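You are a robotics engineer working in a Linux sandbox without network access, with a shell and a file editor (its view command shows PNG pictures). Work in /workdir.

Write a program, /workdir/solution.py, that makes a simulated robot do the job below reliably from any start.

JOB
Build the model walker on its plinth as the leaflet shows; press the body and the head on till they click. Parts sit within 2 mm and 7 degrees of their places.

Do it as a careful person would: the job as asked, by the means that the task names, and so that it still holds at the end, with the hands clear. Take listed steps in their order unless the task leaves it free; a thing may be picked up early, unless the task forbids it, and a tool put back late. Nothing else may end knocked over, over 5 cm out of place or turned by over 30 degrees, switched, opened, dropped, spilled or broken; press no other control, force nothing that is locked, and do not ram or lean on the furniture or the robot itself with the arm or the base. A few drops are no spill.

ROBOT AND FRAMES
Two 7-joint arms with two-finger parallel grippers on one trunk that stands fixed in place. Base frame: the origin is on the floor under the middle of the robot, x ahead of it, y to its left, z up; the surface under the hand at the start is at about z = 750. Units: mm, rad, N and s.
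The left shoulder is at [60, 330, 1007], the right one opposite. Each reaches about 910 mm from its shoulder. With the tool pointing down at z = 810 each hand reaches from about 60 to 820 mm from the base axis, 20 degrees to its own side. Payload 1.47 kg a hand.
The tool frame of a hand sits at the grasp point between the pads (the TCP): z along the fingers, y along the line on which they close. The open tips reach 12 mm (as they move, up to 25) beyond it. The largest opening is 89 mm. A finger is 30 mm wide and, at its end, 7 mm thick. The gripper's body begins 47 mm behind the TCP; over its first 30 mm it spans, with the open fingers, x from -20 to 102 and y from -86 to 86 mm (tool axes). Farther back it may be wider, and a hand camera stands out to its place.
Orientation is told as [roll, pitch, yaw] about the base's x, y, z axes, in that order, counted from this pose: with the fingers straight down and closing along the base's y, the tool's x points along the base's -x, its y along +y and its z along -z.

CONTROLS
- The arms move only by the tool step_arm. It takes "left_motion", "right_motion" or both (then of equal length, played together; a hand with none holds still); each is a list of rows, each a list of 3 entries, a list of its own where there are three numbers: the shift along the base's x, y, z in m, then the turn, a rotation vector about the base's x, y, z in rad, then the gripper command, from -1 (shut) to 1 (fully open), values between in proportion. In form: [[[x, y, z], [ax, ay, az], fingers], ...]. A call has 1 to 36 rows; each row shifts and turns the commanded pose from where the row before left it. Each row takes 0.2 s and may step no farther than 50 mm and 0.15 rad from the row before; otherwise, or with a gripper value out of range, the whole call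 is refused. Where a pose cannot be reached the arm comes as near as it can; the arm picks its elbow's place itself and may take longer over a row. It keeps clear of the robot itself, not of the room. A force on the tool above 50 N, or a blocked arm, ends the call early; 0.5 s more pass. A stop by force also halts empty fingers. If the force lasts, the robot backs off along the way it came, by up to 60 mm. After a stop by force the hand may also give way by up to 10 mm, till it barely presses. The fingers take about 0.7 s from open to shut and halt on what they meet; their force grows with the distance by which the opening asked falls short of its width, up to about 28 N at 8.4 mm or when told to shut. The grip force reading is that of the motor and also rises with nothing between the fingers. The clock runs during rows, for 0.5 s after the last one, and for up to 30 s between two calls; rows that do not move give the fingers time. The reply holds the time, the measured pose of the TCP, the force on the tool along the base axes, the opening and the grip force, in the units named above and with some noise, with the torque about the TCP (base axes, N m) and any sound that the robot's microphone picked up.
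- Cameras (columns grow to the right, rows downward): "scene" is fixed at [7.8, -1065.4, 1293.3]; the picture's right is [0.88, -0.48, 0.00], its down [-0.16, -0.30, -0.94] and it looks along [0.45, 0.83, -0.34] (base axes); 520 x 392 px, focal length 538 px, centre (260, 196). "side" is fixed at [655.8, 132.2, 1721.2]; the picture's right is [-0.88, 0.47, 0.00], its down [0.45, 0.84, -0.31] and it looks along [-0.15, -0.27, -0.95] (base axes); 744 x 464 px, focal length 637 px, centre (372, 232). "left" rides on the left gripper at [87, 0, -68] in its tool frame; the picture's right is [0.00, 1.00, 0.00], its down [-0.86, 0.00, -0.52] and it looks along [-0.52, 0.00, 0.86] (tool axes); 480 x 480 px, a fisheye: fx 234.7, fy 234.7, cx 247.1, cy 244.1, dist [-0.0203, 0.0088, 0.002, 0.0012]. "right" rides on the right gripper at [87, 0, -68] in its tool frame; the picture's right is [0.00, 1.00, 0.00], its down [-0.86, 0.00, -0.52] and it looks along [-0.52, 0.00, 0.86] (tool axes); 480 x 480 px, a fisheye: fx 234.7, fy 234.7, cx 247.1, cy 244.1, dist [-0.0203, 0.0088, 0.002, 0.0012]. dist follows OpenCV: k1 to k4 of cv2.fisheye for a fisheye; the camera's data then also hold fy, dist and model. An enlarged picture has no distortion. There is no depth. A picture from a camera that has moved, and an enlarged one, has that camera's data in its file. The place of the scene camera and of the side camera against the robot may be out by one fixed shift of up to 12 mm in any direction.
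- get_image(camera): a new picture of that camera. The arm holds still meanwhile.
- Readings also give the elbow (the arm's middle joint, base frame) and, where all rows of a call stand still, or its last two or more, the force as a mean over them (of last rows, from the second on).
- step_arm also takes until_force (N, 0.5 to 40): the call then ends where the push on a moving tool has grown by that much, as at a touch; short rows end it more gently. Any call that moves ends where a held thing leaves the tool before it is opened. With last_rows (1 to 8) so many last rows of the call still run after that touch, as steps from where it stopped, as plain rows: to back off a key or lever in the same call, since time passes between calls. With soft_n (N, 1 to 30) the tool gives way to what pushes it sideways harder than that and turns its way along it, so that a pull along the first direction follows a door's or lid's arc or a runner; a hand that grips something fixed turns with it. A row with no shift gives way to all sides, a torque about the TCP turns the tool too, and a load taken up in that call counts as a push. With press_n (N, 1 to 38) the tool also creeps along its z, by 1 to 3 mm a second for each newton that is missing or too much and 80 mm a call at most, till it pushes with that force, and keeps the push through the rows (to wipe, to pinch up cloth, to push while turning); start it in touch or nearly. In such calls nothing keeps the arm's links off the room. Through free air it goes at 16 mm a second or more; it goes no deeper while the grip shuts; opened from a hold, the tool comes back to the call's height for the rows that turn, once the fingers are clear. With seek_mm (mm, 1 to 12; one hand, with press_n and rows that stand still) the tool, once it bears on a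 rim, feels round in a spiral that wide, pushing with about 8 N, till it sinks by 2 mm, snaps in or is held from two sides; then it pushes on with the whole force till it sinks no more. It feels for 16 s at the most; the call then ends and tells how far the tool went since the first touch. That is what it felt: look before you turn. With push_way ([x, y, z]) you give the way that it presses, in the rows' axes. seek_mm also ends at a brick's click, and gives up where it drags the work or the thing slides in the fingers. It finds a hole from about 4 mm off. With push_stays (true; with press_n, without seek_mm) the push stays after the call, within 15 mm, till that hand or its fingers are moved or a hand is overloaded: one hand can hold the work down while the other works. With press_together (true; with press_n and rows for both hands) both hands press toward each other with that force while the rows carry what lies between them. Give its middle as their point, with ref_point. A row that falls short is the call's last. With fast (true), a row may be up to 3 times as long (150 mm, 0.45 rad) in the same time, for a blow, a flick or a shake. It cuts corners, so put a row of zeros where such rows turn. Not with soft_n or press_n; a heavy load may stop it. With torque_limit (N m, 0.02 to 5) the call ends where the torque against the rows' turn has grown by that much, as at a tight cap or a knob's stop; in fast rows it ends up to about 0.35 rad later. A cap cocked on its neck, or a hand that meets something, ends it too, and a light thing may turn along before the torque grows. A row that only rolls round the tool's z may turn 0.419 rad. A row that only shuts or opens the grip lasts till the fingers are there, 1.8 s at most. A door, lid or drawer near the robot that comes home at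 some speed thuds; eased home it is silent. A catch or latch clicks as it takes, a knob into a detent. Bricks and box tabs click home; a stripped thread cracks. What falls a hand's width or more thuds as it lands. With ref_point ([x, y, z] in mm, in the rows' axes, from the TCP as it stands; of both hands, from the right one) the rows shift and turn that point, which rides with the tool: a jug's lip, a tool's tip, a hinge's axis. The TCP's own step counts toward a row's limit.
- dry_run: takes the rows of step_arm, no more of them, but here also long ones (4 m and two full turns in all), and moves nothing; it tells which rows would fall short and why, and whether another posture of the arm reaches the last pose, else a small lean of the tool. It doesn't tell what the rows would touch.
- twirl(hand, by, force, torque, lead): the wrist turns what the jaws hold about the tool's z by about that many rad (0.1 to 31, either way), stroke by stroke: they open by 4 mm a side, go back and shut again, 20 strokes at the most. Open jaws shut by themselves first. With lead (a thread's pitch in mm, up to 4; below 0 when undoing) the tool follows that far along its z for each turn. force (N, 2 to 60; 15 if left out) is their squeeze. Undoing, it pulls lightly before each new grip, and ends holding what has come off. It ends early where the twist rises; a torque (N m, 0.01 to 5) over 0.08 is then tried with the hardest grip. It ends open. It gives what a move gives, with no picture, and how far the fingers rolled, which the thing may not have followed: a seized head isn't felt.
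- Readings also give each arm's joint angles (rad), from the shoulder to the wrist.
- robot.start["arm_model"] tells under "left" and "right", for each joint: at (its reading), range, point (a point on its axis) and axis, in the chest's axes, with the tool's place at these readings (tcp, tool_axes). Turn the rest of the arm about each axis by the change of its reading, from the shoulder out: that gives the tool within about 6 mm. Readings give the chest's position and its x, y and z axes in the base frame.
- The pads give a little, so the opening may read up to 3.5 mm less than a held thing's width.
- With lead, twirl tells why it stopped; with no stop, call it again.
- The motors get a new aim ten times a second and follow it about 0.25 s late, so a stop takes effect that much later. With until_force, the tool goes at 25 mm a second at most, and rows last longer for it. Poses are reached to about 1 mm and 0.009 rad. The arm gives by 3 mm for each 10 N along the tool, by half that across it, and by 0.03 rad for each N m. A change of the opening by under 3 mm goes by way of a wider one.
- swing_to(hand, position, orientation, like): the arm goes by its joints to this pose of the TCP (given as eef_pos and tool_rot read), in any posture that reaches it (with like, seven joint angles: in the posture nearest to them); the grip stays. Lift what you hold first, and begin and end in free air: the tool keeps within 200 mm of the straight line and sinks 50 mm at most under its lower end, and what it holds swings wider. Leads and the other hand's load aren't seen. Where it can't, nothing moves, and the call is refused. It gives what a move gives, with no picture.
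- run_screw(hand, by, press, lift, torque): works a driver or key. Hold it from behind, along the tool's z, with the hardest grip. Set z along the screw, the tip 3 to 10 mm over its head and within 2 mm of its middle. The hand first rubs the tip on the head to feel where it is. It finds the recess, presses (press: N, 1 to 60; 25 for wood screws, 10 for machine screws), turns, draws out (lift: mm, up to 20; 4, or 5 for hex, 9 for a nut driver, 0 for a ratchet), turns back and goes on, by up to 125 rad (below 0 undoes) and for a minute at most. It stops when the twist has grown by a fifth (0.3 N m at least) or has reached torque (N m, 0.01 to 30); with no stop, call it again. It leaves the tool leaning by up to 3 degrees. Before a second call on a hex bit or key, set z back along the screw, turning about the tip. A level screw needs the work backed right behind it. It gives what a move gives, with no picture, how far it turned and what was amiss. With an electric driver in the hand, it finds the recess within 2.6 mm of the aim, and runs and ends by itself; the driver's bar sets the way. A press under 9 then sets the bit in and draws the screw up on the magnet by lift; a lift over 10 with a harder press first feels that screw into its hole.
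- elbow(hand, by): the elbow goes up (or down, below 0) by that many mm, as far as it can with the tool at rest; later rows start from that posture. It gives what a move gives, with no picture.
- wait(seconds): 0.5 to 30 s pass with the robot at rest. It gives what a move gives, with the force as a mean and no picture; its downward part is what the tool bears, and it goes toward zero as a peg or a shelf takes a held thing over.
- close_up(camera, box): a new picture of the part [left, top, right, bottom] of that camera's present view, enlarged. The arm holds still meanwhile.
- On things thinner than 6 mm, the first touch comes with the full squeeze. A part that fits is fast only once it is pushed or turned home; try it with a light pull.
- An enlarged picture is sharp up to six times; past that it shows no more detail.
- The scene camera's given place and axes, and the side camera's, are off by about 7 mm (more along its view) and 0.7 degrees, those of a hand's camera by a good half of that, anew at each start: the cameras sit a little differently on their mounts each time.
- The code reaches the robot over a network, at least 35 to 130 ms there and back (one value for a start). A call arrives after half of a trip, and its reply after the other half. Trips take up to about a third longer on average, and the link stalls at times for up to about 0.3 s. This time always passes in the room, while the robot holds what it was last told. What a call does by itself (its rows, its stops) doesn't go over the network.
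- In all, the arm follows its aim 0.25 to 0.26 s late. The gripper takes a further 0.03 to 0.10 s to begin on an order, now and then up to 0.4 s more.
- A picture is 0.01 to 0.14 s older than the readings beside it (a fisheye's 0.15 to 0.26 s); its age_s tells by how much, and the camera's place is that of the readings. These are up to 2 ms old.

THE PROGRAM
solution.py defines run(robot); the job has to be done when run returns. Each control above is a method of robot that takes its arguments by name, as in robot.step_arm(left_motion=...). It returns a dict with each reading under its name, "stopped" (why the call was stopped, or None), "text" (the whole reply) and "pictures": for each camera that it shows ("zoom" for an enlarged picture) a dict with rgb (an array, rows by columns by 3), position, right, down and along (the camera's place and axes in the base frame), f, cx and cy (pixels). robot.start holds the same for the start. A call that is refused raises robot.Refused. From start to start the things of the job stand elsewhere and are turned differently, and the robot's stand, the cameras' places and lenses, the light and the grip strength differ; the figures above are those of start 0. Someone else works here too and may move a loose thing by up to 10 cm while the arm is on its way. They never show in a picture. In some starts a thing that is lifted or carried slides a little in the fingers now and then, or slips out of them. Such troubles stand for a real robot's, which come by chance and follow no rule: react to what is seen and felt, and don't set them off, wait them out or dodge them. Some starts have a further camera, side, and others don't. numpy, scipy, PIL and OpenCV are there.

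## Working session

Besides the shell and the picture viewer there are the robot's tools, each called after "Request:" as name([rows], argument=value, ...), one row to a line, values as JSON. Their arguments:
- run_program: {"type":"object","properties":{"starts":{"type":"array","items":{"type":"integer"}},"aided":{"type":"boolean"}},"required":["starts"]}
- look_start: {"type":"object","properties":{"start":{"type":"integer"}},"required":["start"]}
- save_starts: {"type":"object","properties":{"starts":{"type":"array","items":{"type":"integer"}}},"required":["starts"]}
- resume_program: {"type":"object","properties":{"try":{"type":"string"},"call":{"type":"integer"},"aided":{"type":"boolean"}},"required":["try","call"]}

Start 0 reads:
t: 0.0
left_eef_pos: [447.6, 117.3, 1039.0]
left_tool_rot: [0.0, 0.0, 0.0]
left_wrist_force: [0.0, -0.1, 0.4]
left_wrist_torque: [-0.04, 0.03, -0.02]
left_opening: 88.5
left_grip_force: 0.0
left_joint angles: [0.473, -0.124, 0.026, 1.97, 0.003, 1.295, -2.642]
left_elbow: [73.2, 320.2, 1301.1]
right_eef_pos: [367.0, -136.2, 1089.4]
right_tool_rot: [0.0, 0.0, 0.0]
right_wrist_force: [-1.1, -1.1, 0.0]
right_wrist_torque: [0.0, -0.01, -0.01]
right_opening: 88.9
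right_grip_force: 0.0
right_joint angles: [1.037, -0.422, -0.372, 2.07, -0.15, 1.47, -2.431]
right_elbow: [36.8, -404.8, 1294.9]
chest position: [0.0, -0.0, 1007.1]
chest axes: [[1.0, 0.0004, 0.0], [-0.0004, 1.0, 0.0], [0.0, 0.0, 1.0]]
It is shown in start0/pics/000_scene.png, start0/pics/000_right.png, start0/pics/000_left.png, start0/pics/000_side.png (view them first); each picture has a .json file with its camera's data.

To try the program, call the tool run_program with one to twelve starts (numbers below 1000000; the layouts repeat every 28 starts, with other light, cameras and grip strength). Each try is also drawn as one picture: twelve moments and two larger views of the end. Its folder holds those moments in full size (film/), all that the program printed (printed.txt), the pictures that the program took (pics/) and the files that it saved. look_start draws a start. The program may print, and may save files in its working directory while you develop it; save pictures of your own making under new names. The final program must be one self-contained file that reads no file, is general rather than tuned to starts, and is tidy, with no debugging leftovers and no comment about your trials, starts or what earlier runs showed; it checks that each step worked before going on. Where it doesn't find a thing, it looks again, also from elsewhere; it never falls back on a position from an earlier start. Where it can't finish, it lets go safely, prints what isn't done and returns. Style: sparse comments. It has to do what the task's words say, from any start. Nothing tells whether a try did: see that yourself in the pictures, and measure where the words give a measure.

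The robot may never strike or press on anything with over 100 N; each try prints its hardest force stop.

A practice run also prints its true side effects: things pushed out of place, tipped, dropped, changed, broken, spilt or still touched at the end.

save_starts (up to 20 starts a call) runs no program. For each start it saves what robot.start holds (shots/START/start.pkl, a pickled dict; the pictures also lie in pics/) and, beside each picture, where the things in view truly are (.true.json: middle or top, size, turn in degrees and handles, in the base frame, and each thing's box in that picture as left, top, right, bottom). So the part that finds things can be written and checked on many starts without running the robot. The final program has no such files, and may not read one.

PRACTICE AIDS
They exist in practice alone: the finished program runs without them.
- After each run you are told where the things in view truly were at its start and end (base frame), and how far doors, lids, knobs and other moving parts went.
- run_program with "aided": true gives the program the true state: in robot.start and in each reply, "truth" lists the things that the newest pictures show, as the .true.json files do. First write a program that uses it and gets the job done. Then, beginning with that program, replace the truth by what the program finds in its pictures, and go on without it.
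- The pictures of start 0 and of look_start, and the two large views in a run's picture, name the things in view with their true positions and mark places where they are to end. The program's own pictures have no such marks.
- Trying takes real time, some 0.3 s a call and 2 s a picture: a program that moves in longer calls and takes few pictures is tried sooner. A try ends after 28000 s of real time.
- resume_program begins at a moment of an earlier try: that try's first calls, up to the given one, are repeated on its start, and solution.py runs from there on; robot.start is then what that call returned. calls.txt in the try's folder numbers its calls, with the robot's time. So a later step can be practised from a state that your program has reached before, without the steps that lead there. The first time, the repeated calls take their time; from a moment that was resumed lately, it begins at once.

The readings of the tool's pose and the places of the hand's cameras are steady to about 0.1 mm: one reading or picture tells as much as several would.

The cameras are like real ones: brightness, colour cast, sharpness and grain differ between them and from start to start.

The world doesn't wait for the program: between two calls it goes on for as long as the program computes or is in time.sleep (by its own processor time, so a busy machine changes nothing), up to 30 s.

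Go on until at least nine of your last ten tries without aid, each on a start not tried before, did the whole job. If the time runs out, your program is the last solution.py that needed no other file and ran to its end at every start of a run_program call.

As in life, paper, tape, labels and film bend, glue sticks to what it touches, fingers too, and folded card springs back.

```bash
cd /workdir; ls -laR . | head -50; for f in start0/pics/*.json; do echo $f; cat $f; echo; done; nproc; free -g; python3 -c "import cv2, scipy, numpy; print(cv2.__version__, scipy.__version__, numpy.__version__)"
```

```text
.:
total 16
drwxr-xr-x  4 agent agent 4096 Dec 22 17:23 .
drwxr-xr-x 22 root  root  4096 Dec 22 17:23 ..
drwxr-xr-x  2 agent agent 4096 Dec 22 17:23 pics
drwxr-xr-x  3 agent agent 4096 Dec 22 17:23 start0

./pics:
total 8
drwxr-xr-x 2 agent agent 4096 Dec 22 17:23 .
drwxr-xr-x 4 agent agent 4096 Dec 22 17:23 ..

./start0:
total 12
drwxr-xr-x 3 agent agent 4096 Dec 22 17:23 .
drwxr-xr-x 4 agent agent 4096 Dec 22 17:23 ..
drwxr-xr-x 2 agent agent 4096 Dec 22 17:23 pics

./start0/pics:
total 1276
drwxr-xr-x 2 agent agent   4096 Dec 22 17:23 .
drwxr-xr-x 3 agent agent   4096 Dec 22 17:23 ..
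-rw-r--r-- 1 agent agent    268 Jan  1  1970 000_left.json
-rw-r--r-- 1 agent agent 273230 Jan  1  1970 000_left.png
-rw-r--r-- 1 agent agent    268 Jan  1  1970 000_right.json
-rw-r--r-- 1 agent agent 284413 Jan  1  1970 000_right.png
-rw-r--r-- 1 agent agent    196 Jan  1  1970 000_scene.json
-rw-r--r-- 1 agent agent 263025 Jan  1  1970 000_scene.png
-rw-r--r-- 1 agent agent    195 Jan  1  1970 000_side.json
-rw-r--r-- 1 agent agent 450786 Jan  1  1970 000_side.png
start0/pics/000_left.json
{"position": [360.3, 116.4, 1106.9], "right": [-0.0007, 1.0, 0.0007], "down": [0.8564, 0.0002, 0.5163], "along": [0.5163, 0.0009, -0.8564], "f": 234.7, "cx": 247.1, "cy": 244.1, "fy": 234.7, "dist": [-0.0203, 0.0088, 0.002, 0.0012], "model": "fisheye", "age_s": 0.225}
start0/pics/000_right.json
{"position": [280.1, -136.0, 1157.7], "right": [-0.0008, 1.0, 0.0007], "down": [0.8563, 0.0004, 0.5166], "along": [0.5166, 0.001, -0.8563], "f": 234.7, "cx": 247.1, "cy": 244.1, "fy": 234.7, "dist": [-0.0203, 0.0088, 0.002, 0.0012], "model": "fisheye", "age_s": 0.242}
start0/pics/000_scene.json
{"position": [7.8, -1065.4, 1293.3], "right": [0.8779, -0.4788, 0.0], "down": [-0.1615, -0.2962, -0.9414], "along": [0.4507, 0.8265, -0.3374], "f": 538.5, "cx": 260.0, "cy": 196.0, "age_s": 0.059}
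start0/pics/000_side.json
{"position": [655.8, 132.2, 1721.2], "right": [-0.8825, 0.4703, 0.0], "down": [0.4474, 0.8394, -0.3086], "along": [-0.1451, -0.2723, -0.9512], "f": 637.4, "cx": 372.0, "cy": 232.0, "age_s": 0.07}
2
               total        used        free      shared  buff/cache   available
Mem:               3           0           3           0           0           3
Swap:              0           0           0
4.12.0 1.16.1 2.3.5
```

View /workdir/start0/pics/000_scene.png

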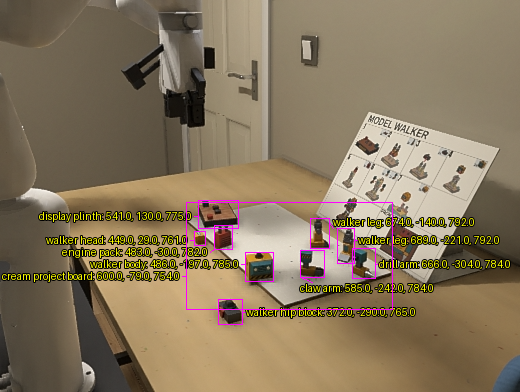

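View /workdir/start0/pics/000_right.png

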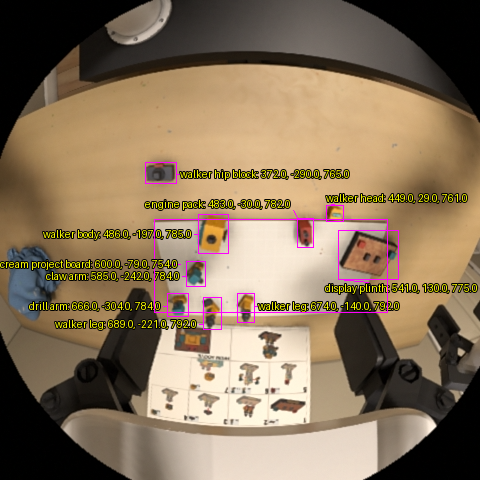

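View /workdir/start0/pics/000_left.png

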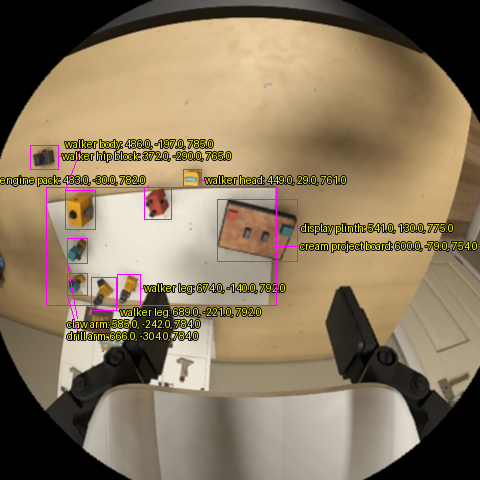

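View /workdir/start0/pics/000_side.png

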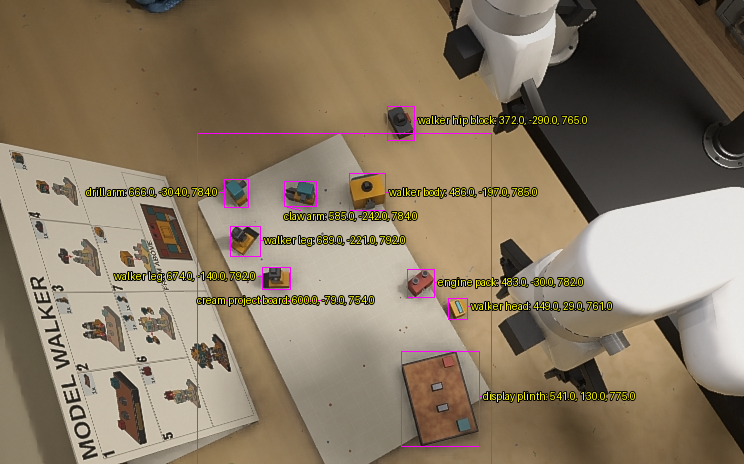

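Request:
save_starts(starts=[0,1,2,3,4,5,6,7,8,9,10,11,12,13,14,15,16,17,18,19])

```text
shots/0: start.pkl, pics/000_scene.true.json, pics/000_right.true.json, pics/000_left.true.json, pics/000_side.true.json
shots/1: start.pkl, pics/000_scene.true.json, pics/000_right.true.json, pics/000_left.true.json, pics/000_side.true.json
shots/2: start.pkl, pics/000_scene.true.json, pics/000_right.true.json, pics/000_left.true.json, pics/000_side.true.json
shots/3: start.pkl, pics/000_scene.true.json, pics/000_right.true.json, pics/000_left.true.json, pics/000_side.true.json
shots/4: start.pkl, pics/000_scene.true.json, pics/000_right.true.json, pics/000_left.true.json, pics/000_side.true.json
shots/5: start.pkl, pics/000_scene.true.json, pics/000_right.true.json, pics/000_left.true.json, pics/000_side.true.json
shots/6: start.pkl, pics/000_scene.true.json, pics/000_right.true.json, pics/000_left.true.json, pics/000_side.true.json
shots/7: start.pkl, pics/000_scene.true.json, pics/000_right.true.json, pics/000_left.true.json, pics/000_side.true.json
shots/8: start.pkl, pics/000_scene.true.json, pics/000_right.true.json, pics/000_left.true.json, pics/000_side.true.json
shots/9: start.pkl, pics/000_scene.true.json, pics/000_right.true.json, pics/000_left.true.json, pics/000_side.true.json
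shots/10: start.pkl, pics/000_scene.true.json, pics/000_right.true.json, pics/000_left.true.json, pics/000_side.true.json
shots/11: start.pkl, pics/000_scene.true.json, pics/000_right.true.json, pics/000_left.true.json, pics/000_side.true.json
shots/12: start.pkl, pics/000_scene.true.json, pics/000_right.true.json, pics/000_left.true.json, pics/000_side.true.json
shots/13: start.pkl, pics/000_scene.true.json, pics/000_right.true.json, pics/000_left.true.json, pics/000_side.true.json
shots/14: start.pkl, pics/000_scene.true.json, pics/000_right.true.json, pics/000_left.true.json, pics/000_side.true.json
shots/15: start.pkl, pics/000_scene.true.json, pics/000_right.true.json, pics/000_left.true.json, pics/000_side.true.json
shots/16: start.pkl, pics/000_scene.true.json, pics/000_right.true.json, pics/000_left.true.json, pics/000_side.true.json
shots/17: start.pkl, pics/000_scene.true.json, pics/000_right.true.json, pics/000_left.true.json, pics/000_side.true.json
shots/18: start.pkl, pics/000_scene.true.json, pics/000_right.true.json, pics/000_left.true.json, pics/000_side.true.json
shots/19: start.pkl, pics/000_scene.true.json, pics/000_right.true.json, pics/000_left.true.json, pics/000_side.true.json
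```

Request:
look_start(start=1)

```text
t: 0.0
left_eef_pos: [441.3, 139.6, 1021.2]
left_tool_rot: [0.0, 0.0, 0.001]
left_wrist_force: [-0.7, 1.2, 0.2]
left_wrist_torque: [-0.02, 0.01, -0.01]
left_opening: 88.9
left_grip_force: 0.0
left_joint angles: [1.281, -0.243, -0.742, 2.068, -0.171, 1.258, -2.532]
left_elbow: [85.2, 371.8, 1298.9]
right_eef_pos: [430.7, -169.1, 1038.1]
right_tool_rot: [0.0, 0.0, 0.0]
right_wrist_force: [0.7, 0.7, 0.1]
right_wrist_torque: [0.02, 0.0, 0.0]
right_opening: 88.8
right_grip_force: 0.0
right_joint angles: [1.44, -0.424, -0.862, 2.089, -0.326, 1.351, -2.445]
right_elbow: [88.0, -423.6, 1288.0]
chest position: [-0.1, 0.1, 1006.8]
chest axes: [[1.0, 0.0004, 0.0], [-0.0004, 1.0, 0.0], [0.0, 0.0, 1.0]]
pictures: runs/002_start1/pics/000_scene.png, runs/002_start1/pics/000_right.png, runs/002_start1/pics/000_left.png, runs/002_start1/pics/000_side.png
```

Request:
save_starts(starts=[20,21,22,23,24,25,26,27])

```text
shots/20: start.pkl, pics/000_scene.true.json, pics/000_right.true.json, pics/000_left.true.json, pics/000_side.true.json
shots/21: start.pkl, pics/000_scene.true.json, pics/000_right.true.json, pics/000_left.true.json, pics/000_side.true.json
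shots/22: start.pkl, pics/000_scene.true.json, pics/000_right.true.json, pics/000_left.true.json, pics/000_side.true.json
shots/23: start.pkl, pics/000_scene.true.json, pics/000_right.true.json, pics/000_left.true.json, pics/000_side.true.json
shots/24: start.pkl, pics/000_scene.true.json, pics/000_right.true.json, pics/000_left.true.json, pics/000_side.true.json
shots/25: start.pkl, pics/000_scene.true.json, pics/000_right.true.json, pics/000_left.true.json, pics/000_side.true.json
shots/26: start.pkl, pics/000_scene.true.json, pics/000_right.true.json, pics/000_left.true.json, pics/000_side.true.json
shots/27: start.pkl, pics/000_scene.true.json, pics/000_right.true.json, pics/000_left.true.json, pics/000_side.true.json
```

```bash
cd /workdir; ls shots/0 shots/0/pics; cat shots/0/pics/000_right.true.json; echo; python3 -c "
import pickle
d=pickle.load(open('shots/0/start.pkl','rb'))
for k,v in d.items():
    if k=='pictures':
        for c,p in v.items(): print(c,{a:(b.shape if a=='rgb' else b) for a,b in p.items()})
    else: print(k,v)
"
```

```text
shots/0:
pics
start.pkl

shots/0/pics:
000_left.json
000_left.png
000_left.true.json
000_right.json
000_right.png
000_right.true.json
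000_scene.json
000_scene.png
000_scene.true.json
000_side.json
000_side.png
000_side.true.json
{"time_s": 0.0, "things": [{"name": "display plinth", "centre": [541.0, 130.0, 775.0], "size": [116.0, 84.0, 32.0], "yaw": 76.0, "tilt": 0, "foot_top_z": [759.0, 791.0], "box": [338, 230, 398, 279]}, {"name": "walker leg", "centre": [689.0, -221.0, 792.0], "size": [23.0, 42.0, 67.0], "yaw": -62.0, "tilt": 0, "foot_top_z": [759.0, 826.0], "box": [203, 297, 221, 329]}, {"name": "walker leg", "centre": [674.0, -140.0, 792.0], "size": [23.0, 42.0, 67.0], "yaw": 63.0, "tilt": 0, "foot_top_z": [759.0, 826.0], "box": [237, 293, 254, 322]}, {"name": "walker hip block", "centre": [372.0, -290.0, 765.0], "size": [49.0, 30.0, 31.0], "yaw": -94.0, "tilt": 0, "foot_top_z": [750.0, 781.0], "box": [145, 162, 176, 183]}, {"name": "engine pack", "centre": [483.0, -30.0, 782.0], "size": [34.0, 21.0, 47.0], "yaw": -170.0, "tilt": 0, "foot_top_z": [759.0, 806.0], "box": [297, 218, 313, 247]}, {"name": "claw arm", "centre": [585.0, -242.0, 784.0], "size": [29.0, 49.0, 51.0], "yaw": 48.0, "tilt": 0, "foot_top_z": [759.0, 810.0], "box": [186, 261, 205, 286]}, {"name": "drill arm", "centre": [666.0, -304.0, 784.0], "size": [29.0, 51.0, 51.0], "yaw": 13.0, "tilt": 0, "foot_top_z": [759.0, 810.0], "box": [167, 293, 188, 316]}, {"name": "walker body", "centre": [486.0, -197.0, 785.0], "size": [50.0, 48.0, 52.0], "yaw": -15.0, "tilt": 0, "foot_top_z": [759.0, 811.0], "box": [198, 214, 228, 253]}, {"name": "walker head", "centre": [449.0, 29.0, 761.0], "size": [24.0, 23.0, 21.0], "yaw": 83.0, "tilt": 90, "foot_top_z": [750.0, 773.0], "box": [326, 205, 343, 221]}, {"name": "cream project board", "centre": [600.0, -79.0, 754.0], "size": [480.0, 260.0, 9.0], "yaw": -90.0, "tilt": 0, "foot_top_z": [750.0, 759.0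], "box": [154, 219, 387, 312]}]}
stopped None
text t: 0.0
left_eef_pos: [447.6, 117.3, 1039.0]
left_tool_rot: [0.0, 0.0, 0.0]
left_wrist_force: [0.0, -0.1, 0.4]
left_wrist_torque: [-0.04, 0.03, -0.02]
left_opening: 88.5
left_grip_force: 0.0
left_joint angles: [0.473, -0.124, 0.026, 1.97, 0.003, 1.295, -2.642]
left_elbow: [73.2, 320.2, 1301.1]
right_eef_pos: [367.0, -136.2, 1089.4]
right_tool_rot: [0.0, 0.0, 0.0]
right_wrist_force: [-1.1, -1.1, 0.0]
right_wrist_torque: [0.0, -0.01, -0.01]
right_opening: 88.9
right_grip_force: 0.0
right_joint angles: [1.037, -0.422, -0.372, 2.07, -0.15, 1.47, -2.431]
right_elbow: [36.8, -404.8, 1294.9]
chest position: [0.0, -0.0, 1007.1]
chest axes: [[1.0, 0.0004, 0.0], [-0.0004, 1.0, 0.0], [0.0, 0.0, 1.0]]
t 0.0
left_eef_pos [447.6, 117.3, 1039.0]
left_tool_rot [0.0, 0.0, 0.0]
left_wrist_force [0.0, -0.1, 0.4]
left_wrist_torque [-0.04, 0.03, -0.02]
left_opening 88.5
left_grip_force 0.0
left_joint angles [0.473, -0.124, 0.026, 1.97, 0.003, 1.295, -2.642]
left_elbow [73.2, 320.2, 1301.1]
right_eef_pos [367.0, -136.2, 1089.4]
right_tool_rot [0.0, 0.0, 0.0]
right_wrist_force [-1.1, -1.1, 0.0]
right_wrist_torque [0.0, -0.01, -0.01]
right_opening 88.9
right_grip_force 0.0
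right_joint angles [1.037, -0.422, -0.372, 2.07, -0.15, 1.47, -2.431]
right_elbow [36.8, -404.8, 1294.9]
chest position [0.0, -0.0, 1007.1]
chest axes [[1.0, 0.0004, 0.0], [-0.0004, 1.0, 0.0], [0.0, 0.0, 1.0]]
scene {'position': array([    7.8, -1065.4,  1293.3]), 'right': array([ 0.8779, -0.4788,  0.    ]), 'down': array([-0.1615, -0.2962, -0.9414]), 'along': array([ 0.4507,  0.8265, -0.3374]), 'f': 538.5, 'cx': 260.0, 'cy': 196.0, 'age_s': 0.059, 'rgb': (392, 520, 3)}
right {'position': array([ 280.1, -136. , 1157.7]), 'right': array([-8.e-04,  1.e+00,  7.e-04]), 'down': array([8.563e-01, 4.000e-04, 5.166e-01]), 'along': array([ 0.5166,  0.001 , -0.8563]), 'f': 234.7, 'cx': 247.1, 'cy': 244.1, 'fy': 234.7, 'dist': array([-0.0203,  0.0088,  0.002 ,  0.0012]), 'model': 'fisheye', 'age_s': 0.242, 'rgb': (480, 480, 3)}
left {'position': array([ 360.3,  116.4, 1106.9]), 'right': array([-7.e-04,  1.e+00,  7.e-04]), 'down': array([8.564e-01, 2.000e-04, 5.163e-01]), 'along': array([ 0.5163,  0.0009, -0.8564]), 'f': 234.7, 'cx': 247.1, 'cy': 244.1, 'fy': 234.7, 'dist': array([-0.0203,  0.0088,  0.002 ,  0.0012]), 'model': 'fisheye', 'age_s': 0.225, 'rgb': (480, 480, 3)}
side {'position': array([ 655.8,  132.2, 1721.2]), 'right': array([-0.8825,  0.4703,  0.    ]), 'down': array([ 0.4474,  0.8394, -0.3086]), 'along': array([-0.1451, -0.2723, -0.9512]), 'f': 637.4, 'cx': 372.0, 'cy': 232.0, 'age_s': 0.07, 'rgb': (464, 744, 3)}
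arm_model {'left': {'at': [0.47368, -0.12479, 0.0267, 1.97065, 0.00332, 1.29573, -2.64208], 'range': [[-3.05433, 3.05433], [-2.02458, 2.05949], [-3.05433, 3.05433], [-0.05236, 3.15905], [-3.05433, 3.05433], [-1.65806, 3.10669], [-3.05433, 3.05433]], 'point': [[60.0, 330.0, 0.0], [60.0, 330.0, 0.0], [27.5, 346.6, 290.7], [73.2, 321.6, 297.3], [381.0, 153.5, 278.8], [381.0, 153.5, 278.8], [447.7, 117.1, 181.8]], 'axis': [[0.0, 0.0, -1.0], [0.4561, 0.8899, 0.0], [0.1108, -0.0568, -0.9922], [0.4795, 0.8775, 0.0033], [-0.845, 0.4607, 0.2716], [0.4787, 0.878, 0.0001], [0.0, -0.0001, 1.0]], 'slides': [False, False, False, False, False, False, False], 'tcp': [447.7, 117.2, 32.0], 'tool_axes': [[-1.0, -0.0003, 0.0], [-0.0003, 1.0, 0.0001], [0.0, 0.0001, -1.0]]}, 'right': {'at': [1.03707, -0.42237, -0.37106, 2.06909, -0.14992, 1.47009, -2.43072], 'range': [[-3.05433, 3.05433], [-2.02458, 2.05949], [-3.05433, 3.05433], [-0.05236, 3.15905], [-3.05433, 3.05433], [-1.65806, 3.10669], [-3.05433, 3.05433]], 'point': [[60.0, -330.0, 0.0], [60.0, -330.0, 0.0], [-1.1, -433.4, 267.3], [38.0, -404.6, 287.3], [309.5, -185.9, 329.1], [309.5, -185.9, 329.1], [367.1, -136.3, 232.2]], 'axis': [[0.0, 0.0, 1.0], [-0.8609, 0.5088, 0.0], [-0.2085, -0.3528, 0.9122], [-0.6341, 0.7588, 0.1486], [0.7537, 0.6495, -0.1005], [-0.6528, 0.7575, 0.0], [0.0001, 0.0001, -1.0]], 'slides': [False, False, False, False, False, False, False], 'tcp': [367.1, -136.3, 82.4], 'tool_axes': [[-1.0, -0.0005, -0.0001], [-0.0005, 1.0, 0.0001], [0.0001, 0.0001, -1.0]]}}
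```

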